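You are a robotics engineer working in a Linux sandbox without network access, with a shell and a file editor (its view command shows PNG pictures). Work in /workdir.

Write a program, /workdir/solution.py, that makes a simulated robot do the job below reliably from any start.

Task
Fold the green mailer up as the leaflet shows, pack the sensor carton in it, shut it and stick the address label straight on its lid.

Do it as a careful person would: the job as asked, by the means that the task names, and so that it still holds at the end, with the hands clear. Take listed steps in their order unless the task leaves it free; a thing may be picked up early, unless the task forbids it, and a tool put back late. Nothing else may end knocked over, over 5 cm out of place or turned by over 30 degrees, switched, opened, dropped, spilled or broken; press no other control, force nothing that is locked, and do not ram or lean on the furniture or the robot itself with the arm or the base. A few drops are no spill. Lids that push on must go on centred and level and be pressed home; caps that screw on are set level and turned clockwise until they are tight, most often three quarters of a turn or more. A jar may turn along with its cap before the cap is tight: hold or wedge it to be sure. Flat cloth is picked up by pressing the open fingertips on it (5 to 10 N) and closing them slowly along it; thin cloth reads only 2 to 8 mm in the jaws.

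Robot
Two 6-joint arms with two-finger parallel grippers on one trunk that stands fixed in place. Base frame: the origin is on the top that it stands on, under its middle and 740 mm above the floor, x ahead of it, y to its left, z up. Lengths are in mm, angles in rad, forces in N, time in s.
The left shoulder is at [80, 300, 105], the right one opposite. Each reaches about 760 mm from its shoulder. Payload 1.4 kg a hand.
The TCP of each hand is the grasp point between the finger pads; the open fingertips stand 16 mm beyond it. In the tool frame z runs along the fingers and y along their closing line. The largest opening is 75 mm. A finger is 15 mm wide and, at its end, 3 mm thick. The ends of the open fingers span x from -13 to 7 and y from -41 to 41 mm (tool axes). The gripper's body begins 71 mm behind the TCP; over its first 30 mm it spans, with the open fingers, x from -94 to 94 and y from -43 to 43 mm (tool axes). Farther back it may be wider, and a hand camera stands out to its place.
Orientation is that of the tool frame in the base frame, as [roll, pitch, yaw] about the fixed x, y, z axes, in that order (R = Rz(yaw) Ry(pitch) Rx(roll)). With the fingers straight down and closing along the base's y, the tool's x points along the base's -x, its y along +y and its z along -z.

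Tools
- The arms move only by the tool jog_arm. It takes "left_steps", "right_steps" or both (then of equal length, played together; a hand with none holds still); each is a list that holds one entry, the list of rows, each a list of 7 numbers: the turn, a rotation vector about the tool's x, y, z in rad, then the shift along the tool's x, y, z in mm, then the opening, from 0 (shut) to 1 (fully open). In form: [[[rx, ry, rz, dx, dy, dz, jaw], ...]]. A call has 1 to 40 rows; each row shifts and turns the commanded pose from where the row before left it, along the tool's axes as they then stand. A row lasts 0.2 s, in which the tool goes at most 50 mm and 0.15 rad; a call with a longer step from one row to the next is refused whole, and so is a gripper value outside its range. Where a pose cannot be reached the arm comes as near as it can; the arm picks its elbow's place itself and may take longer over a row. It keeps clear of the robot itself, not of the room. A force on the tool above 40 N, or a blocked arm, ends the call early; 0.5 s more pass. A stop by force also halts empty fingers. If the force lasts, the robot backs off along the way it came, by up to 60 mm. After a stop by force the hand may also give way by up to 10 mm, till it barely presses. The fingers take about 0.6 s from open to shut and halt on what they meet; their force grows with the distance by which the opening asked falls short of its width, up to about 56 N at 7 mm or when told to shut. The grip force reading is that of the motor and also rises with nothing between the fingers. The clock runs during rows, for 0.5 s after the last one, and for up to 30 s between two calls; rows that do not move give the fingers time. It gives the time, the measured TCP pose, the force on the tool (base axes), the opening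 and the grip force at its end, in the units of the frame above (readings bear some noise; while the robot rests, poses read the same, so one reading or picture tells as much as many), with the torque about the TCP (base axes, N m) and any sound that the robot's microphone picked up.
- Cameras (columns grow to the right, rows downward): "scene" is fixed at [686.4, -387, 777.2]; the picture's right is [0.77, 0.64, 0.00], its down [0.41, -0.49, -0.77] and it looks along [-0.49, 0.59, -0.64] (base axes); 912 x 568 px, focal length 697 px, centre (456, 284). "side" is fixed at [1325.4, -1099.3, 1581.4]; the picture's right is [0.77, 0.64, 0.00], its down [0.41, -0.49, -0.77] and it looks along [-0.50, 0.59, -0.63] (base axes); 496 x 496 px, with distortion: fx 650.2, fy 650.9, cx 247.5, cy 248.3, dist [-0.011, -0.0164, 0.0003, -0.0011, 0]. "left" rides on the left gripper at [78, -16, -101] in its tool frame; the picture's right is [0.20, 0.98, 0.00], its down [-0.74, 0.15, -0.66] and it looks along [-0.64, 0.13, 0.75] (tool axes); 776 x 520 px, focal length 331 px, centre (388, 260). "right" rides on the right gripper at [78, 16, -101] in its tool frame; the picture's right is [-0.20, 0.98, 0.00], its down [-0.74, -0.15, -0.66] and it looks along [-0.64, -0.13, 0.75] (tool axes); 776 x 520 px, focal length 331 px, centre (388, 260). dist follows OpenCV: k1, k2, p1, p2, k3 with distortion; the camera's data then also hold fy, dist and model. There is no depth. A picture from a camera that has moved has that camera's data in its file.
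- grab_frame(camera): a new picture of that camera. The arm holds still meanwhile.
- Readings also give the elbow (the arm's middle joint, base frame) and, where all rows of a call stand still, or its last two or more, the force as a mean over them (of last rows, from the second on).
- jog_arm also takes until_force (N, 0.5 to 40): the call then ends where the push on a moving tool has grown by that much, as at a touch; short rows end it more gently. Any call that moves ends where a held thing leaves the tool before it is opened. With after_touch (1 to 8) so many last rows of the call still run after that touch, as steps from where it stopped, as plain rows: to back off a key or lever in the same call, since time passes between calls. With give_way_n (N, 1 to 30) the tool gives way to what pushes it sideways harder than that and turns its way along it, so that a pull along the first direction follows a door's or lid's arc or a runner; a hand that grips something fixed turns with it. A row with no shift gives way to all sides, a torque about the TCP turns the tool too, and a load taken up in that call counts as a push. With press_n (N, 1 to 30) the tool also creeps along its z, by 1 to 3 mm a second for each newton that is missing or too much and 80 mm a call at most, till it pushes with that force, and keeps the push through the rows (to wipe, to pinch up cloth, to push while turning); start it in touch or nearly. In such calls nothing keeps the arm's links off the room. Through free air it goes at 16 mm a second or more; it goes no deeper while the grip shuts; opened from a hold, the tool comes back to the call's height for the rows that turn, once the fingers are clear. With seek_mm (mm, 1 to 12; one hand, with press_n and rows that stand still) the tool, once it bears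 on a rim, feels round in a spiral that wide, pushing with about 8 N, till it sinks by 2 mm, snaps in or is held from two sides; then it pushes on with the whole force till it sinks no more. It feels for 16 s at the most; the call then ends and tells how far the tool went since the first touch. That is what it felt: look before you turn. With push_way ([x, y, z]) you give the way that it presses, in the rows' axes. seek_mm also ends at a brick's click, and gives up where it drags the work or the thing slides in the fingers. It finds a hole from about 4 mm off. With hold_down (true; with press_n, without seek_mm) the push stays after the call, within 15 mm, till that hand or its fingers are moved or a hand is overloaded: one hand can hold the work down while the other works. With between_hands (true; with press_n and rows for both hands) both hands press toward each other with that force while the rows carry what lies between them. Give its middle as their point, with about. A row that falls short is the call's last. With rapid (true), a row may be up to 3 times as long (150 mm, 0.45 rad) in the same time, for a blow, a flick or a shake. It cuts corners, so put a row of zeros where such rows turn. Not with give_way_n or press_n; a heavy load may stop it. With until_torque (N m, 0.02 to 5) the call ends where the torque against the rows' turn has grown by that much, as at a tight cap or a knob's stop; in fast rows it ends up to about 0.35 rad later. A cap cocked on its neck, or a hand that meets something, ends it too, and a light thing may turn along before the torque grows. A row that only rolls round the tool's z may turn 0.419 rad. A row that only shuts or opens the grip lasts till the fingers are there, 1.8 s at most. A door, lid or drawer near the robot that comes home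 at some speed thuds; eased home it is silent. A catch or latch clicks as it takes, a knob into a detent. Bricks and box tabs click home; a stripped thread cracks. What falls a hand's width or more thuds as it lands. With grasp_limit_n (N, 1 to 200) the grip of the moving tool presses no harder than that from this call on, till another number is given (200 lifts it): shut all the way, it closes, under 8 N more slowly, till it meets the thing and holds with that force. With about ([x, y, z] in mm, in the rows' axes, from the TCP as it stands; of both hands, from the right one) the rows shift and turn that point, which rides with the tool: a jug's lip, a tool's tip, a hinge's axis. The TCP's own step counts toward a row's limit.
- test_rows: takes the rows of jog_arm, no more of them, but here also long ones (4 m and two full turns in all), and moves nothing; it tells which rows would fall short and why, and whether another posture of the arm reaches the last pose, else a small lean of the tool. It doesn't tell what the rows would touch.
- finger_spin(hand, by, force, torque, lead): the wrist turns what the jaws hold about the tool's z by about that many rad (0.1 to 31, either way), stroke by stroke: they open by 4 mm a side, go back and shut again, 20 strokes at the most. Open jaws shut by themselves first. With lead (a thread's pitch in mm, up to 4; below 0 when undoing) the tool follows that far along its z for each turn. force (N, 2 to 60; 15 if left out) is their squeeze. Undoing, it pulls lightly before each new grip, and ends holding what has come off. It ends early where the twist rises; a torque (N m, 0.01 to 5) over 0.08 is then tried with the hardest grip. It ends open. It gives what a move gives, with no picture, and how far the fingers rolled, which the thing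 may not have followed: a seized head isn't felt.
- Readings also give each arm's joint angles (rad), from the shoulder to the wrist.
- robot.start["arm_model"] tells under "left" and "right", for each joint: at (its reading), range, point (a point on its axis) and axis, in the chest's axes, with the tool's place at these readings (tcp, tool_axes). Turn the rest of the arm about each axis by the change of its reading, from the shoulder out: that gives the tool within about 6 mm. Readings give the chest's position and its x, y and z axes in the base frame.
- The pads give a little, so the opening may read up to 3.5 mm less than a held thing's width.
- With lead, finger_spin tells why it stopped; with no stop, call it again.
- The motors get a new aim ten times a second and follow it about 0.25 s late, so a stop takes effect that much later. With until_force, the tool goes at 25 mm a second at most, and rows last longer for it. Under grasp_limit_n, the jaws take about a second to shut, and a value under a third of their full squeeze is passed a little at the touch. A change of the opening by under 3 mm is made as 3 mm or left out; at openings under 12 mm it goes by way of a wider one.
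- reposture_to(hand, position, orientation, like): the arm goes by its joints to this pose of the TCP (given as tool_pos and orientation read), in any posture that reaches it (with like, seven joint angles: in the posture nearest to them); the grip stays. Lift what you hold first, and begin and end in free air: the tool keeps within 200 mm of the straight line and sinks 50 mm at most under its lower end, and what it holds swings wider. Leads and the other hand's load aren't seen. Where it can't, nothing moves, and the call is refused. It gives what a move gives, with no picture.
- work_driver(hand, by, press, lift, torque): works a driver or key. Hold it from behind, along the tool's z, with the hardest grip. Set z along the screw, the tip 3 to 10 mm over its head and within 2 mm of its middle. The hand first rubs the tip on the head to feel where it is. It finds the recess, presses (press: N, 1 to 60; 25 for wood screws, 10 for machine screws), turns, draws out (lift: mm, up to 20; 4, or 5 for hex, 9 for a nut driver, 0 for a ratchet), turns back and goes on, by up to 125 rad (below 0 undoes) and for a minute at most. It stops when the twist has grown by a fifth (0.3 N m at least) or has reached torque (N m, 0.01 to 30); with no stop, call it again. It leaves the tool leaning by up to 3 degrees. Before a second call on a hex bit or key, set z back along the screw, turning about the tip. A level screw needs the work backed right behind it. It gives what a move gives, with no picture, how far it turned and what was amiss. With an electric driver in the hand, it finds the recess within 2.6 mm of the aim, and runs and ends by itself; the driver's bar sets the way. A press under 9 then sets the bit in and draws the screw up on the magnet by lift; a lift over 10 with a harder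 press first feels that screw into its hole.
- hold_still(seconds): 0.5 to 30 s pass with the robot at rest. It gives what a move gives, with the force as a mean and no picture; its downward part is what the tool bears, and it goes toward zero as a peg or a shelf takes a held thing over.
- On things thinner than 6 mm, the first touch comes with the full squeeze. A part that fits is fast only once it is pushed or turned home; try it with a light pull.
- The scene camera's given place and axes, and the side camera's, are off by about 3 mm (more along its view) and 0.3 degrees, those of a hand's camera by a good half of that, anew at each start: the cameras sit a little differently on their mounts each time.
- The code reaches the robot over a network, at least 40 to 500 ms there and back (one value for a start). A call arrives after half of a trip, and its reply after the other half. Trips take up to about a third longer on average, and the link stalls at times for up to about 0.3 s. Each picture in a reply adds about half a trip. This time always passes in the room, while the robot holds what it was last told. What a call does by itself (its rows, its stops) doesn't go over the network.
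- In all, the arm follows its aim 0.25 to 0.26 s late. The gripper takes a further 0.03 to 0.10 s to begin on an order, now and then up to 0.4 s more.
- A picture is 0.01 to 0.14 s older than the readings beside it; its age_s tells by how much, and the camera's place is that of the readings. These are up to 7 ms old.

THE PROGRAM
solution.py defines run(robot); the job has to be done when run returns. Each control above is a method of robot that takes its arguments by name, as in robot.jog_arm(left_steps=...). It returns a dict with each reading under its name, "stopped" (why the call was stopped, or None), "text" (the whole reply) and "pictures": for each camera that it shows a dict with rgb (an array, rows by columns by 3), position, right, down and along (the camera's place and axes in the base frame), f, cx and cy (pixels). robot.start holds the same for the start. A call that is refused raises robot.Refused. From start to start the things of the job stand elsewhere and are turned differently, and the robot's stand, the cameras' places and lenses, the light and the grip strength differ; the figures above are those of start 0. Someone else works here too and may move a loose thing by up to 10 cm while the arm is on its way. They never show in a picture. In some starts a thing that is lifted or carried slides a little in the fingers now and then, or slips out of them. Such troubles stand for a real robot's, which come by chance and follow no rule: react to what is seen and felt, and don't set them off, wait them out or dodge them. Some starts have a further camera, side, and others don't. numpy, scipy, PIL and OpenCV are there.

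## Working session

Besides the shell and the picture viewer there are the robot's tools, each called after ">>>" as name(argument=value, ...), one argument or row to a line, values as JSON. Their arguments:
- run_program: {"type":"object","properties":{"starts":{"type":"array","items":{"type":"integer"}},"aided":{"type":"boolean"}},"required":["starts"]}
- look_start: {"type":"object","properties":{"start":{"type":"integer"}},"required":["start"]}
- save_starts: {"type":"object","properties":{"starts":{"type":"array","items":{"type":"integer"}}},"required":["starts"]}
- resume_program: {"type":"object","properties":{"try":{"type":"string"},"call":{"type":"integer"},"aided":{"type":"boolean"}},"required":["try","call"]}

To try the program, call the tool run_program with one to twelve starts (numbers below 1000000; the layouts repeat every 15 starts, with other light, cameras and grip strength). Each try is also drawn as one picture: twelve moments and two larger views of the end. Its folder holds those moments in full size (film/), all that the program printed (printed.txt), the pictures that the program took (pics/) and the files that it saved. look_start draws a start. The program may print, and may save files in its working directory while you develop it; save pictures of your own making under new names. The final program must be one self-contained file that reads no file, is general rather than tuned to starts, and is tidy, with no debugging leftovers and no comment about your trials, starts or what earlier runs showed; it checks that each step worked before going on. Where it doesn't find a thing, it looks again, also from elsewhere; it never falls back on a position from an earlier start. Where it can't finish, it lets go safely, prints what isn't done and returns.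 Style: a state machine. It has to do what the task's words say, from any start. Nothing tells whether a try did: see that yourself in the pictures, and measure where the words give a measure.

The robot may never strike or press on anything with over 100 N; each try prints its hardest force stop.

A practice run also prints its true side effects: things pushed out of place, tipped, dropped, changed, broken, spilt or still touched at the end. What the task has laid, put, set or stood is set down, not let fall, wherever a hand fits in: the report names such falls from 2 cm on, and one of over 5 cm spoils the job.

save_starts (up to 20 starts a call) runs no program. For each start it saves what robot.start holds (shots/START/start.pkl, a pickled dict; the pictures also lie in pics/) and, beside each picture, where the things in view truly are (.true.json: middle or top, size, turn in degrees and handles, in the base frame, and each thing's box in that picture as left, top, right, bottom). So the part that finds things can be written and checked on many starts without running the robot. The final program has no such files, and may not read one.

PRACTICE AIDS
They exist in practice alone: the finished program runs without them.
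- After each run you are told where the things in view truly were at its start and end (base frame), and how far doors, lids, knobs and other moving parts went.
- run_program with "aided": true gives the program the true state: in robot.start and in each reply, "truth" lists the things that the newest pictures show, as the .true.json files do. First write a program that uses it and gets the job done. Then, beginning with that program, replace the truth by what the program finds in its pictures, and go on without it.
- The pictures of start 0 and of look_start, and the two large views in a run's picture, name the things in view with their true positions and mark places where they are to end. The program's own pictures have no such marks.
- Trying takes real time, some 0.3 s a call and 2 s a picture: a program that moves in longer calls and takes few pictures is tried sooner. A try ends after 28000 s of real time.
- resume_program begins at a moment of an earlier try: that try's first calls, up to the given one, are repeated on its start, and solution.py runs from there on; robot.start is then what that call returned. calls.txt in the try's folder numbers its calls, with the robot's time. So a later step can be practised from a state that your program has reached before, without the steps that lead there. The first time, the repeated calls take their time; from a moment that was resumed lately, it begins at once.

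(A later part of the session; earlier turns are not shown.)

```bash
cd /workdir; sed -n 140,640p src/d_fold.py
```

```text
    def pin_down(self, hand):
        """Hold the base down with a fingertip, clear of the back wall's way up; the front wall may give a little."""
        side, front = 1 if hand == LEFT else -1, self.tracker.angle("front") - 12
        stages = [self.posed({"front": front}), self.posed({"front": front, "back": 90, "lid": 0})]

        def steps_of(*aim):
            above, *_, down = self.press_steps(*aim)
            return [above] + [Step(down.pose, frames=frames, touch=["base"]) for frames in stages]

        options = [(-u / 10, hand, ((u, -side * v), side * heading, pitch, side * roll)) for u, v, heading, pitch, roll
                   in product((15, 27), (30, 55), (130, 150, 170), (60, 70, 80), (135, 180, -135))]
        _, aim = self.approach("hold the base down", steps_of, options)
        self.move(hand, self.press_steps(*aim)[:-1], 10)
        self.hold_down(hand, 22, 0)
        self.trace("pins", hand)
        self.expect(shift=2)

    def slide(self, shift):
        """Draw the flat blank along the table under a fingertip."""
        def steps_of(*aim):
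            steps = self.press_steps((-35, 0), *aim)
            return steps + [Step(frame(shift * t) @ steps[-1].pose, force=4 * unit(shift) - 8 * Z) for t in (0, 0.65, 1.3)]

        options = [(pitch / 10, hand, (heading, pitch, roll))
                   for hand, heading, pitch, roll in product(HANDS, (0, 90, -90), (90, 70, 50), (0, 180))]
        hand, details = self.approach("slide the blank", steps_of, options)
        self.move(hand, steps_of(*details), 10)
        self.trace("slid", hand)
        pose = self.pose(hand)
        self.move(hand, [Step(pose), Step(frame(20 * Z - pose[:3, 2] * 25) @ pose)], 12)
        self.expect(shift=5 + 0.25 * np.linalg.norm(shift), place=self.tracker["base"] + 0.9 * shift)
        self.look(hand)

    # The front wall is first lifted where it juts over the table's edge: one fingertip presses behind
    # its crease, the other takes its cut edge, and the hand swings about the first.

    def pinch_steps(self, across, swing, flip):
        panel, frames = PANELS["front"], self.posed()
        outward, axis = (frames["base"][:3, :3] @ v for v in (panel.outward, panel.axis))
        R = attitude(-Z, flip * axis)
        side = np.sign(R[:, 1] @ outward)
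        edge = apply(frames["front"], (HALF_DEPTH + WALL, across, CARD / 2))
        behind = min(22.0, 68 - WALL * cos(self.tracker.angle("front")))
        press = apply(frames["base"], (HALF_DEPTH - behind, across, CARD))
        dip = min(0.0, edge[2] - 13.5)

        def step(height, gap, force, turned):
            inner = TIP - side * (gap / 2 + 1.5) * Y
            pose = placed(press - outward * 1.5 + height * Z, rot(axis, turned) @ R, inner)
            return Step(pose, gap, -force * Z, inner, axis * 3 * (turned - dip), frames, ["front"])

        return [step(40 + edge[2], 75, 0, dip), step(5, 75, 0, dip), step(-2, 75, 2, dip), step(0, 75, 18, dip)] + [
            step(0, 67 - 12 * t * t, 18 + 4 * t, dip + (swing - dip) * t) for t in np.linspace(0, 1, 8)] + [
            step(45, 75, 0, swing)]

    def overhang(self, across):
        return apply(self.tracker.base(), (HALF_DEPTH + WALL, across, 0))[0] - self.table_edge

    def pinch_up(self, places):
        options = [(swing / 2, hand, (across, swing, flip))
                   for swing, hand, across, flip in product((45, 38, 31, 24), HANDS, places, SIDES)]
        hand, details = self.approach("lift the front wall", self.pinch_steps, options)
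        steps = self.pinch_steps(*details)
        for step in steps[4:-1]:
            step.gap = 0
        self.move(hand, steps[:2], 20)
        self.trim(hand, steps[1], np.eye(3)[:2], 1)
        outward = self.tracker.base()[:3, 0]
        for _ in range(3):
            self.move(hand, steps[1:2] + steps[2:3] * 3 + steps[3:4], 6)
            self.trace("pressed", hand)
            miss = outward @ apply(steps[3].pose - self.pose(hand), TIP)
            if abs(miss) < 3.5:
                break
            self.move(hand, steps[1:2], 6)
            self.correction[hand] += outward * miss
        self.move(hand, steps[4:5] * 3, 20, grasp_limit_n=9)
        self.trace("pinched", hand)
        self.move(hand, steps[5:-1], 10, turn=0.06)
        self.trace("swung", hand)
        self.wait(4)
        self.move(hand, [Step(steps[-2].pose, 75)], 20)
        self.move(hand, steps[-1:], 20)
        rest = self.tracker.angle("front")
        self.expect({"front": max(rest, 0.5 * rest + 0.8 * details[1])}, 10, 6)
        self.look(hand)

    # A raised panel is gripped by its faces; the fingers may come steeper than it stands.

    def grip_step(self, name, grip, frames, gap=0.0, back=0.0, **load):
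        spot, lean, flip = grip
        panel = PANELS[name]
        along, closing = panel.axis * sin(lean) - panel.outward * cos(lean), flip * Z
        R = np.array([cross(closing, along), closing, along]).T
        pose = frames[name] @ placed(vec(*spot, CARD / 2) + panel.outward * back, R, TIP)
        return Step(pose, gap, frames=frames, touch=[name], **load)

    def grip_depth(self, name, grip):
        return PANELS[name].length - PANELS[name].outward @ (vec(*grip[0], 0) - PANELS[name].crease)

    def scoop_steps(self, name, grip, steep):
        """From clear of the panel's edge to round it, with open fingers that stand at the angle `steep`."""
        depth, spot = self.grip_depth(name, grip), (*grip[0], CARD / 2)
        frames, final = self.posed(), self.posed({name: steep})
        span = depth * sin(steep - self.tracker.angle(name))
        for back in (depth + 12, 0):
            step = self.grip_step(name, grip, final, span + CARD + 22, back)
            step.pose[:3, 3] += apply(frames[name], spot) - apply(final[name], spot) - final[name][:3, 2] * span / 2
            step.frames = frames
            yield step

    def scoop(self, hand, name, grip, steep):
        """The fingers wedge the panel lightly, then bend it to their own angle as they shut."""
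        steps = list(self.scoop_steps(name, grip, steep))
        self.move(hand, steps[:1])
        self.trim(hand, steps[0], times=1)
        self.move(hand, steps[1:], 12)
        self.trace("around", hand)
        if steep - self.tracker.angle(name) > 15:
            self.set_gap(hand, 0, grasp_limit_n=8)
            self.trace("wedged", hand)
        self.move(hand, [self.grip_step(name, grip, self.posed({name: steep}))], 4, grasp_limit_n=GRIP)
        if self.gap(hand) > 3.5:
            self.set_gap(hand, 0)
        self.trace("gripped", hand)
        if not 1 < self.gap(hand) < 6:
            self.let_go(hand, name, grip)
            raise Failed("the fingers missed a panel")
        self.expect({name: steep}, 3, 4)

    def let_go(self, hand, name, grip):
        self.draw_off(hand, 24, (self.grip_depth(name, grip) + 16) / cos(grip[1]))

    def drag_way(self, goal):
        """Places that lead the mailer to the goal, turning it clockwise, clear of the other things."""
        start = self.tracker["base"].copy()
        outline = apply(inv(self.tracker.base()), np.vstack([apply(T, PANELS[name].cloud[::4])
                                                             for name, T in self.posed({"front": 90}).items()]))
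        feet = [BALL * 55 + foot for foot in (0, *(arm.points[1] for arm in self.arms.values()))]
        things = cKDTree(np.vstack([*self.things.values(), *feet])[:, :2])
        turn = goal[2] - start[2]
        count = int(max(abs(turn) / 14, np.linalg.norm(goal[:2] - start[:2]) / 30)) + 1
        way = [start]
        for left in range(count, 0, -1):
            plain = way[-1] + (goal - way[-1]) / left
            turned = (outline @ rot(Z, plain[2]).T)[:, :2]

            def cost(place):
                room = things.query(turned + place[:2], distance_upper_bound=60)[0].min()
                return (np.linalg.norm(place - plain) + 4 * max(0, 30 - room)
                        + 4 * max(0, place[0] + turned[:, 0].mean() - self.table_edge + 35))

            way.append(min(plain + cuboid(range(-30, 31, 10), range(-30, 31, 10), [0]), key=cost)
                       if left > 1 else goal)
        return way

    def front_grips(self, depth):
        return [((HALF_DEPTH + WALL - depth, v), lean, flip)
                for v, lean, flip in product((0, -30, 30, -55, 55), range(-40, 41, 10), SIDES)]

    def drag(self, goal):
        """Grip the front wall and take the mailer toward the goal, as far as one grip allows."""
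        way, rest = self.drag_way(goal), self.tracker.angle("front")
        upright = max(rest, 88)
        stages = [self.posed({"front": upright}, place) for place in way]
        settled = max(rest, 0.52 * upright)

        def leaving(grip, end):
            for back in (0, 0, 38):
                step = self.grip_step("front", grip, stages[end], 24 + 0.6 * (upright - settled), back)
                step.pose[:3, 3] -= stages[end]["front"][:3, 2] * (step.gap - 20) / 2
                yield step

        def steps_of(grip, steep, end):
            yield from self.scoop_steps("front", grip, steep)
            yield from leaving(grip, end)
            yield from (self.grip_step("front", grip, frames) for frames in stages[end::-2])

        options = [(3 * end - extra / 8, hand, (grip, rest + extra, end)) for end, extra, hand, grip
                   in product(range(len(way) - 1, 0, -2), (0, 20, 34, 47), HANDS, self.front_grips(28))
                   if rest + extra <= max(rest, 85)]
        hand, (grip, steep, end) = self.approach("drag the mailer", steps_of, options)
        self.scoop(hand, "front", grip, steep)
        raising = [self.posed({"front": angle}) for angle in np.linspace(steep, upright, 4)[1:]]
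        self.move(hand, [self.grip_step("front", grip, frames, force=-Z) for frames in raising + stages[1:end + 1]], 16)
        self.trim(hand, self.grip_step("front", grip, stages[end]), np.eye(3)[:2], 1)
        self.trace("dragged %d of %d" % (end, len(way) - 1), hand)
        self.move(hand, list(leaving(grip, end)))
        self.expect({"front": settled}, 6, 8, way[end])
        self.look(hand)

    def station(self, y):
        """A place of the mailer at the table's edge, its front toward the robot."""
        return vec(max(self.table_edge - 62, min(300, self.table_edge - 45)), y, -180)

    def aside(self, side, more=0):
        """The station for work on one side: the nearer the table's edge, the farther from the working arm."""
        return vec(self.table_edge - 62, side * (50 + more + 2 * max(0, 380 - self.table_edge)), -180)

    def stands_at(self, place, tolerances):
        return (np.abs(self.tracker["base"] - place) < tolerances).all()

    def release(self):
        if self.holding:
            super().release()
            self.expect({"front": min(80, self.tracker.angle("front"))}, 5, 4)

    def take(self, hand, place):
        """Grip the front wall, bring the mailer to a place and hold it down there."""
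        self.release()
        rest, side = self.tracker.angle("front"), 1 if hand == RIGHT else -1
        start = self.tracker["base"].copy()
        stages = [self.posed({"front": 89}, start + (place - start) * t) for t in np.linspace(0, 1, 5)]

        def steps_of(grip):
            return [*self.scoop_steps("front", grip, rest),
                    *(self.grip_step("front", grip, frames) for frames in stages[::2])]

        options = [(lean + v / 2, hand, (((HALF_DEPTH + WALL - 17, side * v), side * lean, -side),))
                   for lean, v in product((30, 37, 44), (38, 46))]
        _, (grip,) = self.approach("take the mailer", steps_of, options)
        self.scoop(hand, "front", grip, rest)
        self.move(hand, [self.grip_step("front", grip, frames, force=-Z) for frames in stages], 16)
        self.trim(hand, self.grip_step("front", grip, stages[-1]), np.eye(3)[:2], 1)
        self.hold_down(hand, 16, 24)
        self.expect({"front": 89}, 3, 6, place)
        self.trace("holds", hand)

    def carry_to(self, place):
        """Slide the mailer to a place with the hand that holds it, and let go."""
        for hand in HANDS:
            self.park(hand)
        (hand, (unloaded, gap)), before = self.holding.popitem(), self.tracker.base()
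        self.expect(shift=5, place=place)
        self.play({hand: [(unloaded, 0), (self.tracker.base() @ inv(before) @ unloaded, 0)]}, 12)
        self.draw_off(hand, gap, 45)
        self.look(hand)

    def fold_front(self, top, place):
        """Bend the front wall over to `top`, and take the mailer to a place on the way back."""
        rest, start = self.tracker.angle("front"), self.tracker["base"].copy()
        settled = max(rest, KEEPS * top)

        def sweep(grip, angles, moved=0.0):
            return [self.grip_step("front", grip, self.posed({"front": angle}, start + (place - start) * moved),
                                   force=-4 * Z) for angle in angles]

        def steps_of(grip, steep):
            yield from self.scoop_steps("front", grip, steep)
            yield from sweep(grip, (100, top)) + sweep(grip, [settled], 1)

        options = [(-extra / 8, hand, (grip, rest + extra))
                   for extra, hand, grip in product((0, 12, 24), HANDS, self.front_grips(28))]
        hand, (grip, steep) = self.approach("fold the front wall", steps_of, options)
        self.scoop(hand, "front", grip, steep)
        self.move(hand, sweep(grip, np.linspace(steep, top, 8)[1:]))
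        self.trace("over", hand)
        self.wait(9)
        placed_there = self.grip_step("front", grip, self.posed({"front": settled}, place))
        self.move(hand, sweep(grip, np.linspace(top, settled, 6)[1:]) + [placed_there])
        self.trim(hand, placed_there, np.eye(3)[:2], 1)
        self.expect({"front": settled}, 4, 6, place)
        self.let_go(hand, "front", grip)
        self.look(hand)

    # The back wall is folded by a wing of the lid: up and past plumb while the other hand holds the mailer,
    # then on while the hand itself pushes the crease onto the table.

    def back_step(self, wing, grip, back, bend, push=0.0, moment=0.0):
        """`push` (N) is downward, `moment` (N mm) is the one that the back wall's crease resists with."""
        frames = self.posed({"back": back, "lid": -LID_BACK * min(1, back / 60), wing: bend})
        forward = (moment / WALL + push * cos(back)) / max(sin(back), 0.5)
        step = self.grip_step(wing, grip, frames, force=forward * frames["base"][:3, 0] - push * Z)
        step.point = apply(inv(step.pose), apply(frames["lid"], (-115, wing[1] * 30, 0)))
        step.touch += ["lid"]
        return step

    def wing_grips(self, hand, leans):
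        side = WINGS[hand][1]
        return [((-180, side * 103), side * lean, flip) for lean, flip in product(leans, SIDES)]

    def raise_back(self, hand, top):
        rest, wing = self.tracker.angle("back"), WINGS[hand]

        def raising(grip, bend, last, count):
            return [self.back_step(wing, grip, rest + (top - rest) * t, bend + (last - bend) * t, 0, 200 * t)
                    for t in np.linspace(0, 1, count)]

        def steps_of(grip, bend, last):
            return [*self.scoop_steps(wing, grip, bend), *raising(grip, bend, last, 4),
                    self.back_step(wing, grip, KEEPS * top, last)]

        options = [(-(bend + last) / 4, hand, (grip, bend, last)) for grip, bend, last
                   in product(self.wing_grips(hand, (-30, -15, 0, 15, 30)), (15, 25, 35, 45), (0, 15, 30))
                   if last <= bend]
        _, (grip, bend, last) = self.approach("raise the back wall", steps_of, options)
        self.scoop(hand, wing, grip, bend)
        self.move(hand, raising(grip, bend, last, 10)[1:])
        self.trace("up", hand)
        self.wait(6)
        self.move(hand, [self.back_step(wing, grip, back, last) for back in np.linspace(top, KEEPS * top, 5)[1:]])
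        self.expect({"back": KEEPS * top, "lid": 0, wing: last}, 6, 3)
        self.let_go(hand, wing, grip)
        self.expect({wing: max(0, 0.5 * bend - 8)}, 6, 1)
        self.look(hand)

    def fold_back(self, hand, top):
        """Stand the back wall plumb, after bending it on to `top` if that is more."""
        rest, wing, held = self.tracker.angle("back"), WINGS[hand], min(top, 112)

        def steps_of(grip, bend, last):
            steps = [*self.scoop_steps(wing, grip, bend), self.back_step(wing, grip, held, bend),
                     self.back_step(wing, grip, top, last)]
            steps[-1].beside = Step(PARKING[opposite(hand)]) if top > held else None
            return steps

        def step(back, slack):
            moment = max(0, 32 + 2 * back - slack)
            push = min(np.interp(back, (70, 110), (3, 12)), max(4, moment / WALL / max(0.01, -cos(back))))
            return self.back_step(wing, grip, back, np.interp(back, (held, 160), (bend, last)), push, moment)

        options = [(-(bend - last) / 6, hand, (grip, bend + self.tracker.angle(wing), last)) for grip, bend, last
                   in product(self.wing_grips(hand, (-60, -45, -30, -15, 15, 22, 30, 45, 60)), (0, 12, 24), (0, -24, -36))]
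        _, (grip, bend, last) = self.approach("fold the back wall", steps_of, options)
        self.scoop(hand, wing, grip, bend)
        self.move(hand, [step(back, 0 if top > held else 90) for back in np.linspace(rest, held, 8)[1:]])
        self.trace("held", hand)
        if top > held:
            self.expect({"back": held, "lid": -LID_BACK, wing: bend}, 6, 2)
            self.release()
            self.park(opposite(hand))
            self.trace("alone", hand)
            self.move(hand, [step(back, 0) for back in np.linspace(held, top, 6)[1:]])
            self.trace("over", hand)
            self.trim(hand, step(top, 0), np.eye(3)[2:])
            self.trace("trimmed", hand)
            self.wait(8)
            self.correction[hand][:] = 0
            self.move(hand, [step(back, 3.5 * (top - back)) for back in np.linspace(top, 94, 7)[1:]])
        self.move(hand, [self.back_step(wing, grip, 94, 0, 0, 80)])
        self.trim(hand, self.back_step(wing, grip, 94, 0))
        self.trace("returned", hand)
        self.wait(3)
        self.expect({"back": 87, "lid": 0, wing: 0}, 6, 6)
        self.let_go(hand, wing, grip)
        self.look(hand)

    # An ear is swept round by the shut fingers.

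    def touching(self, name, spot, R, frames):
        """The pose at which the shut fingers just touch the outside of a panel, their tip by `spot`."""
        pose = placed(apply(frames[name], (*spot, 0)), R, TIP)
        fingers = np.vstack([part.cloud for part in self.arms[LEFT].hand_parts(0)[:2]])
        local = apply(inv(frames[name]) @ pose, fingers)
        depth = local[PANELS[name].depth_inside(local[:, :2]) > -2, 2].max()
        return frame(-frames[name][:3, 2] * depth) @ pose

    def ear_steps(self, name, top, aims, height, count=5):
        """`aims` are the fingers' heading (from straight inward to the back), pitch and roll at EAR_STAGES."""
        panel, rest = PANELS[name], self.tracker.angle(name)
        side, spot = name[1], (np.sign(panel.corners[0, 0]) * (HALF_DEPTH + height), name[1] * 127)
        steps = []
        for angle in [rest - 25, *np.linspace(rest, top, count)]:
            heading, pitch, roll = (np.interp(angle, EAR_STAGES, values) for values in aims)
            R = self.tracker.base()[:3, :3] @ aimed(-side * (90 + heading), pitch, side * roll)
            frames = self.posed({name: angle})
            push = max(0, panel.stiffness * min(angle - rest, 0.42 * angle + 7) / 38)
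            steps.append(Step(self.touching(name, spot, R, frames), force=push * frames[name][:3, 2],
                              frames=self.posed({name: max(angle, rest)}), touch=[name]))
        pose = steps[0].pose
        return [Step(frame(-pose[:3, 2] * 35) @ pose)] + steps

    def fold_ear(self, name, top):
        hand, rest = WORKER[name[1]], self.tracker.angle(name)
        if name[0] == "back ear":
            aims = [(vec(10, 35, 60, 78, 82, 92) + turn, vec(45, 38, 43, 44, 42, 36) + tilt,
                     vec(-60, -85, -120, -145, -158, -180) + roll)
                    for turn, tilt, roll in product((0, -10, -20), (0, -5, 6), (0, -12, 12))]
        else:
            aims = [np.outer(aim, np.ones(6)) for aim in product((10, -5, -20), (35, 50, 65), (0, 90, -90, 180))]
        options = [(-height / 2, hand, (top, aim, height)) for aim, height in product(aims, (14, 20, 26))]
        hand, details = self.approach("fold an ear", partial(self.ear_steps, name), options)
        steps = self.ear_steps(name, *details, 12)
        self.move(hand, steps, 12)
        self.trace("swept", hand)
        self.trim(hand, steps[-1])
        self.trace("trimmed", hand)
        self.wait(7)
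        self.expect({name: max(rest, 0.57 * top)}, 6, 2)
        self.tracker.loosen(name[0][:-4], 7 if name[0] == "back ear" else 1)
        self.correction[hand][:] = 0
        self.move(hand, self.ear_steps(name, *details)[::-1], 15)
        self.look(hand)

    # A side flap lies flat. Tipping the mailer onto it by the front wall starts its crease.

    def tipped(self, side, angle):
        base = self.tracker.base() @ turn_about(vec(0, side * HALF_WIDTH, 0), X, -side * angle)
        angles = {name: self.tracker.angle(name) for name in CREASES}
        return panel_frames(base, {**angles, "front": 88, ("outer", side): max(angle, angles["outer", side])})

    def tip_over(self, side, top):
        self.release()
        rest = self.tracker.angle("front")

        def tipping(grip, angles):
            for angle in angles:
                frames = self.tipped(side, angle)
                step = self.grip_step("front", grip, frames, force=-5 * Z * min(1, angle / 15))
                step.point = apply(inv(step.pose), apply(frames["outer", side], (50, side * 135, 0)))
                yield step

        def steps_of(grip):
            return [*self.scoop_steps("front", grip, rest), *tipping(grip, (0, top / 2, top))]

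        options = [(side * grip[0][1] / 8, hand, (grip,)) for hand, grip in product(HANDS, self.front_grips(26))]
        hand, (grip,) = self.approach("tip the mailer", steps_of, options)
        self.scoop(hand, "front", grip, rest)
        self.move(hand, list(tipping(grip, np.linspace(0, top, 7))))
        self.trace("tipped", hand)
        self.wait(5)
        self.move(hand, list(tipping(grip, np.linspace(top, 0, 7))))
        self.trace("down", hand)
        self.expect({"front": 85, ("outer", side): 0.5 * top}, 7, 8)
        self.let_go(hand, "front", grip)
        self.look(hand)

    # The side is rolled up by the open hand: the upper fingertip leads the inner wall up, over and down
    # into the mailer, and the lower one comes to bear on the outer wall.

    def roll_step(self, side, hold, outer, curl, reach, pitch, gap, push):
        """The upper fingertip is on the inner wall, `reach` from its crease, and pushes it with `push` N."""
        along, first, last, flip = hold
        lean = np.interp(outer + curl, (45, 125), (first, last))
        frames = self.posed({("outer", side): outer, ("top", side): curl, ("inner", side): curl, "lid": -LID_BACK})
        fingers = vec(0, -side * cos(pitch), -sin(pitch)) * cos(lean) - X * sin(lean)
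        closing = flip * vec(0, -side * sin(pitch), cos(pitch))
        R = self.tracker.base()[:3, :3] @ np.array([cross(closing, fingers), closing, fingers]).T
        upper = TIP + flip * Y * (gap / 2 + np.interp(curl, (20, 60), (3, 0)))
        wall = frames["inner", side]
        pose = placed(apply(wall, (along, side * (153 + reach), -7 * sin(lean))), R, upper)
        touch = [(name, side) for name in ("outer", "top", "inner")]
        return Step(pose, gap, push * wall[:3, 2], upper, frames=frames, touch=touch)

    def roll_steps(self, side, hold, low, depth=45):
        rest, outward = self.tracker.angle(("outer", side)), self.tracker.base()[:3, 1] * side
        step = partial(self.roll_step, side, hold)
        if self.tracker.angle(("inner", side)) < 25:
            first = step(rest, 0, 42, low, 14, 0)
            under = frame(-9 * Z) @ first.pose
            lifting = [Step(frame(34 * outward) @ under, 14), Step(under, 14, touch=first.touch), first,
                       step(max(rest, 45), 3, 40, low, 20, 1.5), step(68, 8, 38, low, 45, 2),
                       step(90, 14, 37, low + 4, 66, 3), step(90, 30, 36, 48, 66, 4)]
        else:  # a side that has sprung back is curled: the lower fingertip stands it up
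            first = step(90, 30, 54, 38, 75, 0)
            lifting = [Step(frame(55 * outward - 8 * Z) @ first.pose, 75, touch=first.touch), first]
        return lifting + [step(90, 45, 34, 58, 56, 4), step(90, 60, 32, 70, 42, 3), step(90, 72, 33, 82, 32, 2),
                          step(90, 80, depth, 90, 29, 0)]

    def click_home(self, hand, squeeze):
        """A hard grip takes the tabs across the base to their slots; they sink in as a light one strokes down."""
        self.set_gap(hand, 0, grasp_limit_n=200)
        if self.readings[hand + "_gripper_force"] < 35:
            self.set_gap(hand, 0)
        self.trace("shut", hand)
        unloaded = self.aim[hand]
        if self.gap(hand) < 13:
            self.set_gap(hand, 0, grasp_limit_n=squeeze)
            self.bear(hand, -(3 + squeeze) * Z)
            self.trace("light", hand)
            self.play({hand: [(frame((3 - apply(self.pose(hand), TIP)[2]) * Z) @ self.aim[hand], 0)]}, 2)
            self.trace("down", hand)
            self.play({hand: [(frame((self.pose(hand) - unloaded)[2, 3] * Z) @ unloaded, 0)]}, 8)
        self.draw_off(hand, 29, 0)

    def roll_side(self, side):
        hand, clicks = WORKER[side], self.clicks + 2
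        options = [(-abs(last - first) / 8 - low / 6, hand, ((along, first, last, flip), low))
                   for (along, last), first, flip, low
                   in product(((27, 13), (22, 20), (17, 28)), (-10, 0, 10, 20), SIDES, (25, 35, 45))]
        hand, details = self.approach("roll up a side", partial(self.roll_steps, side), options)
        self.move(hand, self.roll_steps(side, *details), 8)
        for depth, squeeze in ((45, 4), (28, 4), (49, 9), (24, 14)):
            if self.clicks < clicks:
                step = self.roll_steps(side, *details, depth)[-1]
                self.move(hand, [step], 8)
                self.trim(hand, step)
                self.wait(2)
                self.trace("rolled", hand)
                self.click_home(hand, squeeze)
        self.draw_off(hand, 24, 75)
        self.play({hand: [(frame(self.tracker.base()[:3, 1] * side * 80) @ self.aim[hand], 24)]}, 20)
        locked, sprung = ({(name, side): angle for name, angle in state.items()} for state in (LOCKED, SPRUNG))
        self.expect(locked, 3, 3)
        if self.clicks >= clicks or self.tracker.beats([self.view(hand), self.view("scene")], sprung):
            self.tracker.fixed |= set(locked)
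            self.look(hand)
        else:
            self.expect(sprung, 7, 0)
            raise Failed("the tabs of a side did not go home")
```

```bash
cd /workdir; cat src/a_geom.py; python3 -c "import pyflakes" ; python3 --version
```

```text
import cv2
import numpy as np
from scipy.ndimage import map_coordinates
from scipy.spatial import ConvexHull, cKDTree
from scipy.spatial.transform import Rotation

LEFT, RIGHT = "left", "right"
HANDS = (LEFT, RIGHT)
X, Y, Z = np.eye(3)


# ---------------------------------------------------------------- geometry

def vec(*v):
    return np.array(v, float)


def unit(v):
    return np.asarray(v, float) / np.linalg.norm(v)


def sin(degrees):
    return np.sin(np.radians(degrees))


def cos(degrees):
    return np.cos(np.radians(degrees))


def cross(a, b):
    return vec(a[1] * b[2] - a[2] * b[1], a[2] * b[0] - a[0] * b[2], a[0] * b[1] - a[1] * b[0])


def rotv(v):
    return cv2.Rodrigues(np.asarray(v, float))[0]


def logv(R):
    return Rotation.from_matrix(R).as_rotvec()


def rot(axis, degrees):
    return rotv(np.asarray(axis, float) * np.radians(degrees))


def frame(p=(0, 0, 0), R=np.eye(3), blank=np.eye(4)):
    T = blank.copy()
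    T[:3, :3], T[:3, 3] = R, p
    return T


def inv(T):
    return frame(-T[:3, :3].T @ T[:3, 3], T[:3, :3].T)


def apply(T, points):
    return np.asarray(points, float) @ T[:3, :3].T + T[:3, 3]


def turn_about(point, axis, degrees):
    R = rot(axis, degrees)
    return frame(point - R @ point, R)


def blend(A, B, t):
    R = A[:3, :3] @ rotv(t * logv(A[:3, :3].T @ B[:3, :3]))
    return frame(A[:3, 3] * (1 - t) + B[:3, 3] * t, R)


def orthonormal(M):
    u, _, vt = np.linalg.svd(M)
    return u @ vt


def attitude(along, camera_side):
    """Tool axes with the fingers pointing `along` and the camera toward `camera_side`."""
    z = unit(along)
    x = unit(camera_side - z * (z @ camera_side))
    return np.array([x, cross(z, x), z]).T


def aimed(heading, pitch, roll):
    """Tool axes with the fingers toward `heading`, `pitch` under the level; the camera is on top at roll 0."""
    return rot(Z, heading) @ rot(Y, 90 + pitch) @ rot(Z, 180 + roll)


def placed(point, R, tool_point):
    """The tool pose with axes R that puts `tool_point` (tool frame) at `point`."""
    return frame(np.asarray(point, float) - R @ np.asarray(tool_point, float), R)


def cuboid(xs, ys, zs):
    return np.array([(x, y, z) for x in xs for y in ys for z in zs], float)


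def block(low, high):
    """Points all over the walls and the top of an upright block."""
    grid = cuboid(*(np.linspace(a, b, int((b - a) / 12) + 2) for a, b in zip(low, high)))
    return grid[np.isclose(grid, high).any(1) | np.isclose(grid, low)[:, :2].any(1)]


# ---------------------------------------------------------------- the arms

JOINTS = [0, 1, 3, 4, 5, 6]
SERVO_STIFFNESS = vec(80, 80, 80, 10, 10, 10)  # N m / rad
TIP = vec(-3, 0, 16)                           # middle of the fingertips, tool frame
BALL = np.array([unit(p) for p in cuboid((-1, 0, 1), (-1, 0, 1), (-1, 0, 1)) if p.any()])


class Arm:
    """Kinematics of one arm, in terms of its readings."""

    def __init__(self, start, hand):
        model, chest = start["arm_model"][hand], vec(*start["chest position"])
        self.home = np.array(model["at"])[JOINTS]
        self.limits = np.array(model["range"])[JOINTS]
        self.points = np.array(model["point"])[JOINTS] + chest
        self.axes = np.array([unit(a) for a in np.array(model["axis"])[JOINTS]])
        self.tool = frame(model["tcp"] + chest, orthonormal(np.array(model["tool_axes"]).T))
        self.camera_y = -18 if hand == LEFT else 18
        self.parts = {}
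        self.limits[1, 0] = -0.9    # the upper arm doesn't lean far back
        self.limits[2] = 0.35, 2.8  # the elbow is neither straight nor folded onto the arm
        wrist = self.points[5] + self.axes[5] * ((self.points[4] - self.points[5]) @ self.axes[5])
        self.wrist = apply(inv(self.tool), wrist)
        self.radial, self.across = np.cross(self.axes[1], Z), np.cross(self.axes[5], self.axes[4])
        self.plane = [self.flat(point) for point in (*self.points[1:4], wrist)]

    def chain(self, q):
        """The tool pose, and a point on and the direction of each joint's axis."""
        T, points, axes = np.eye(4), [], []
        for p, a, d in zip(self.points, self.axes, q - self.home):
            points.append(apply(T, p))
            axes.append(T[:3, :3] @ a)
            R = rotv(a * d)
            T = T @ frame(p - R @ p, R)
        return T @ self.tool, np.array(points), np.array(axes)

    def pose(self, q):
        return self.chain(q)[0]

    def jacobian(self, q):
        T, points, axes = self.chain(q)
        return T, np.vstack([np.cross(axes, T[:3, 3] - points).T, axes.T])

    def flat(self, point):
        """A place in the arm's plane at its home readings, as reach + 1j * height."""
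        return (point - self.points[0]) @ self.radial + 1j * point[2]

    def solve(self, T):
        """The joint angles for pose T, stops aside; None if it is too far."""
        wrist = apply(T, self.wrist) - self.points[0]
        swing = np.angle((wrist[0] + 1j * wrist[1]) / (self.radial[0] + 1j * self.radial[1]))
        R = rotv(-swing * Z) @ T[:3, :3] @ self.tool[:3, :3].T
        now, home = R @ self.axes[5], self.axes[5]
        yaw = np.arcsin(home @ self.axes[1]) - np.arcsin(np.clip(now @ self.axes[1], -1, 1))
        yaw *= np.sign(self.across @ self.axes[1])
        pitch = -np.angle((now @ self.radial + 1j * now[2]) / (home @ self.radial + 1j * home[2]))
        shoulder, elbow, knuckle, rest = self.plane
        goal = (np.hypot(*wrist[:2]) + 1j * (wrist[2] + self.points[0][2])
                - (rest - knuckle) * np.exp(-1j * pitch) - shoulder)
        upper, fore = elbow - shoulder, knuckle - elbow
        cosine = (abs(goal) ** 2 + abs(upper) ** 2 - abs(fore) ** 2) / (2 * abs(goal) * abs(upper))
        if abs(cosine) > 1:
            return None
        raised = goal / abs(goal) * abs(upper) * np.exp(1j * np.arccos(cosine))
        first, second = -np.angle(raised / upper), -np.angle((goal - raised) / fore)
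        rolled = (rotv(pitch * self.axes[1]) @ rotv(yaw * self.axes[4])).T @ R @ self.axes[4]
        roll = np.arctan2(rolled @ self.across, rolled @ self.axes[4])
        turns = vec(swing * self.axes[0][2], first, second - first, pitch - second, yaw, roll)
        middle = self.limits.mean(1)
        return middle + (self.home + turns - middle + np.pi) % (2 * np.pi) - np.pi

    def margin(self, q):
        """The least distance of the joints from their stops."""
        return -np.inf if q is None else np.minimum(q - self.limits[:, 0], self.limits[:, 1] - q).min()

    def weight_torques(self, q):
        """Rough torques (N m) that the arm's own weight puts on its joints."""
        T, P, axes = self.chain(q)
        places = np.array([(P[1] + P[2]) / 2, (P[2] + P[3]) / 2, P[3], P[4], P[5], apply(T, (-44, 0, -90))])
        masses, borne_by = vec(1.4, 1.0, 0.4, 0.4, 0.4, 0.7), vec(1, 2, 3, 3, 4, 5)
        borne = masses * (borne_by >= np.arange(6)[:, None])
        levers = borne @ places - borne.sum(1)[:, None] * P
        return 9.8e-3 * (levers[:, 0] * axes[:, 1] - levers[:, 1] * axes[:, 0])

    def hand_parts(self, gap):
        """The convex bodies (tool frame) that cover the two fingers, the rail, the motor and the camera."""
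        gap = round(gap)
        if gap not in self.parts:
            tip = np.array([(4, 0, 16), (-9, 0, 16), (4, 3, 16), (-9, 3, 16), (5, 0, -17), (-40, 0, -17),
                            (5, 8, -17), (-40, 8, -17)], float) + (0, gap / 2, 0)
            root = np.array([(5, 0, -17), (-40, 0, -17), (5, 8, -17), (-40, 8, -17), (5, -2, -52), (5, 27, -42),
                             (-108, -2, -52), (-108, 34, -44)], float) + (0, gap / 2, 0)
            half, mirror = max(56, gap / 2 + 45), (1, -1, 1)
            self.parts[gap] = [Body(points) for points in (
                tip, tip * mirror, root, root * mirror, cuboid((-100, 5), (-half, half), (-82, -50)),
                cuboid((-76, -16), (-30, 30), (-215, -82)), cuboid((-16, 80), (-24, 24), (-124, -108)),
                BALL * 22 + (86, self.camera_y, -111))]
        return self.parts[gap]

    def links(self, joint_points, joint_axes):
        """The foot, the links and the wrist's motor as capsules: two ends and a radius each."""
        P = joint_points
        return [(P[0] * (1, 1, 0) + 30 * Z, P[1], 52), (P[1], P[2], 48), (P[2], P[3], 68), (P[3], P[5], 48),
                (P[4], P[4] + 28 * joint_axes[4], 38)]


class Body:
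    """A convex body."""

    def __init__(self, points):
        hull = ConvexHull(points)
        self.corners, self.planes = points[hull.vertices], np.unique(hull.equations.round(4), axis=0)
        pairs = self.corners[:, None], self.corners[None]
        spots = np.vstack([(pairs[0] * t + pairs[1] * (1 - t)).reshape(-1, 3) for t in (0, 0.2, 0.4)])
        self.cloud = np.vstack([self.corners, spots[np.unique((spots / 16).round(), axis=0, return_index=True)[1]]])

    def distance(self, points):
        return (points @ self.planes[:, :3].T + self.planes[:, 3]).max(1).min()


def capsule_distance(points, a, b, radius):
    along = np.clip((points - a) @ (b - a) / ((b - a) @ (b - a)), 0, 1)
    return np.linalg.norm(points - a - along[:, None] * (b - a), axis=1).min() - radius


# ---------------------------------------------------------------- the mailer
# Mailer frame: origin on the table under the middle of the base, x toward the front wall, z up.
# Sides are named by the sign of y.

CARD = 3.0
HALF_DEPTH, HALF_WIDTH = 56.5, 88.0
WALL = 58.0
SIDES = (1, -1)


class Panel:
    """One stiff panel of the blank; it folds upward about its crease."""

    def __init__(self, parent, crease, outward, corners, cut):
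        self.parent = parent
        self.crease = vec(*crease, CARD / 2)
        self.outward = vec(*outward, 0)
        self.axis = np.cross(self.outward, Z)
        self.corners = np.array(corners, float)
        self.length = ((self.corners - crease) @ outward).max()
        self.stiffness = 0.031 * np.ptp(self.corners @ self.axis[:2])  # N mm / degree
        hull = cv2.convexHull(self.corners.astype(np.float32))[:, 0].astype(float)
        edges = np.roll(hull, -1, 0) - hull
        inward = np.c_[-edges[:, 1], edges[:, 0]] / np.linalg.norm(edges, axis=1)[:, None]
        self.fence = inward, (inward * hull).sum(1)
        low, high = hull.min(0), hull.max(0)
        grid = cuboid(np.arange(low[0], high[0], 12), np.arange(low[1], high[1], 12), [0])[:, :2]
        rim = [a + e * t for a, e in zip(hull, edges) for t in np.arange(0, 1, 7 / np.linalg.norm(e))]
        cloud = np.vstack([grid[self.depth_inside(grid) > 4], rim])
        self.cloud = np.c_[cloud, np.full(len(cloud), CARD / 2)]
        self.faces = [np.c_[hull, np.full(len(hull), z)] for z in (0, CARD)]
        self.slab = np.vstack(self.faces)
        cuts, outline = self.along([np.array(line, float) for line in cut]), self.along([np.vstack([hull, hull[0]])])
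        if len(cuts):
            outline = outline[cKDTree(cuts[:, :3]).query(outline[:, :3])[0] > 4]
        self.spots, self.normals = np.hsplit(np.vstack([cuts, outline]), 2)
        self.cut = np.arange(len(self.spots)) < len(cuts)

    def along(self, lines):
        """Spots on these lines of the panel's rim, each followed by its outward normal."""
        rows = [np.zeros((0, 6))]
        for a, b in (pair for line in lines for pair in zip(line, line[1:])):
            count, normal = int(np.linalg.norm(b - a) / 4), unit((b - a)[::-1] * (1, -1))
            normal *= np.sign(normal @ (a - self.corners.mean(0)))
            rows += [np.r_[a + (b - a) * (i + 0.5) / count, 0, normal, 0] for i in range(count)]
        return np.vstack(rows)

    def depth_inside(self, xy):
        return (xy @ self.fence[0].T - self.fence[1]).min(-1)


def make_panels():
    def both(half):
        return half + [(u, -v) for u, v in half[::-1]]

    def each(*lines):
        return [[(u, s * v) for u, v in line] for line in lines for s in SIDES]

    tuck = [(-225, 73.3), (-258, 72.6), (-267.4, 69.2), (-273.2, 63), (-276.5, 55)]
    panels = {
        "base": Panel(None, (0, 0), (1, 0), both([(-56.5, 88), (56.5, 88)]),
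                      each([(19, 80.0), (41, 80.0)], [(-19, 80.0), (-41, 80.0)])),
        "front": Panel("base", (56.5, 0), (1, 0), both([(56.5, 85), (114.5, 85)]),
                       each([(114.5, 12), (114.5, 84)])),
        "back": Panel("base", (-56.5, 0), (-1, 0), both([(-56.5, 85), (-115, 85)]), []),
        "lid": Panel("back", (-115, 0), (-1, 0), both([(-115, 77), (-225, 77)]), []),
        "tuck": Panel("lid", (-225, 0), (-1, 0), both(tuck), [both(tuck)]),
    }
    for s in SIDES:
        def side(points):
            return [(u, s * v) for u, v in points]

        for wall, f in (("front", 1), ("back", -1)):
            ear = side([(f * u, v) for u, v in
                        [(112.5, 85), (111, 113), (97, 138), (63.5, 138), (60.5, 135), (60, 85)]])
            panels[wall + " ear", s] = Panel(wall, (0, s * 85), (0, s), ear, [ear])
        outer = side([(58.2, 88), (58.2, 146.4), (-58.2, 146.4), (-58.2, 88)])
        panels["outer", s] = Panel("base", (0, s * 88), (0, s), outer, [outer[:2], outer[2:]])
        panels["top", s] = Panel(("outer", s), (0, s * 146.4), (0, s),
                                 side([(54, 146.4), (54, 153), (-54, 153), (-54, 146.4)]), [])
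        inner = side([(54, 153), (51.1, 209.6), (-51.1, 209.6), (-54, 153)])
        panels["inner", s] = Panel(("top", s), (0, s * 153), (0, s), inner,
                                   [side([(54, 153), (51.1, 209.6), (41, 209.6)]), side([(19, 209.6), (-19, 209.6)]),
                                    side([(-41, 209.6), (-51.1, 209.6), (-54, 153)])])
        wing = side([(-218.3, 77), (-201.3, 126.7), (-164, 126.7), (-155, 121.5), (-142.6, 113), (-128.8, 101),
                     (-118.6, 85.3), (-117, 77)])
        panels["wing", s] = Panel("lid", (0, s * 77), (0, s), wing, [wing[:-1]])
    return panels


PANELS = make_panels()
CREASES = list(PANELS)[1:]


def hangs_on(name, crease):
    return name is not None and (name == crease or hangs_on(PANELS[name].parent, crease))


CARRIES = {crease: np.array([hangs_on(name, crease) for name in PANELS]) for crease in CREASES}


def panel_frames(base, angles):
    """For each panel the motion that takes it from the flat blank to where it is."""
    frames = {"base": base}
    for name in CREASES:
        panel = PANELS[name]
        frames[name] = frames[panel.parent] @ turn_about(panel.crease, panel.axis, angles[name])
    return frames


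def panels_hit(frames, eye, points):
    """For each panel, how far along the rays from `eye` (1 = at `points`) it is met; inf for a miss."""
    hits = []
    for name, T in frames.items():
        start, rays = apply(inv(T), eye), T[:3, :3].T @ (points - eye).T
        face = CARD if start[2] > CARD / 2 else 0.0
        t = (face - start[2]) / np.where(np.abs(rays[2]) < 1e-9, 1e-9, rays[2])
        inward, limits = PANELS[name].fence
        inside = (inward @ (start[:2, None] + rays[:2] * t) > limits[:, None]).all(0)
        hits.append(np.where(inside & (t > 0), t, np.inf))
    return np.array(hits)
Python 3.13.15Traceback (most recent call last):
  File "<string>", line 1, in <module>
    import pyflakes
ModuleNotFoundError: No module named 'pyflakes'
```

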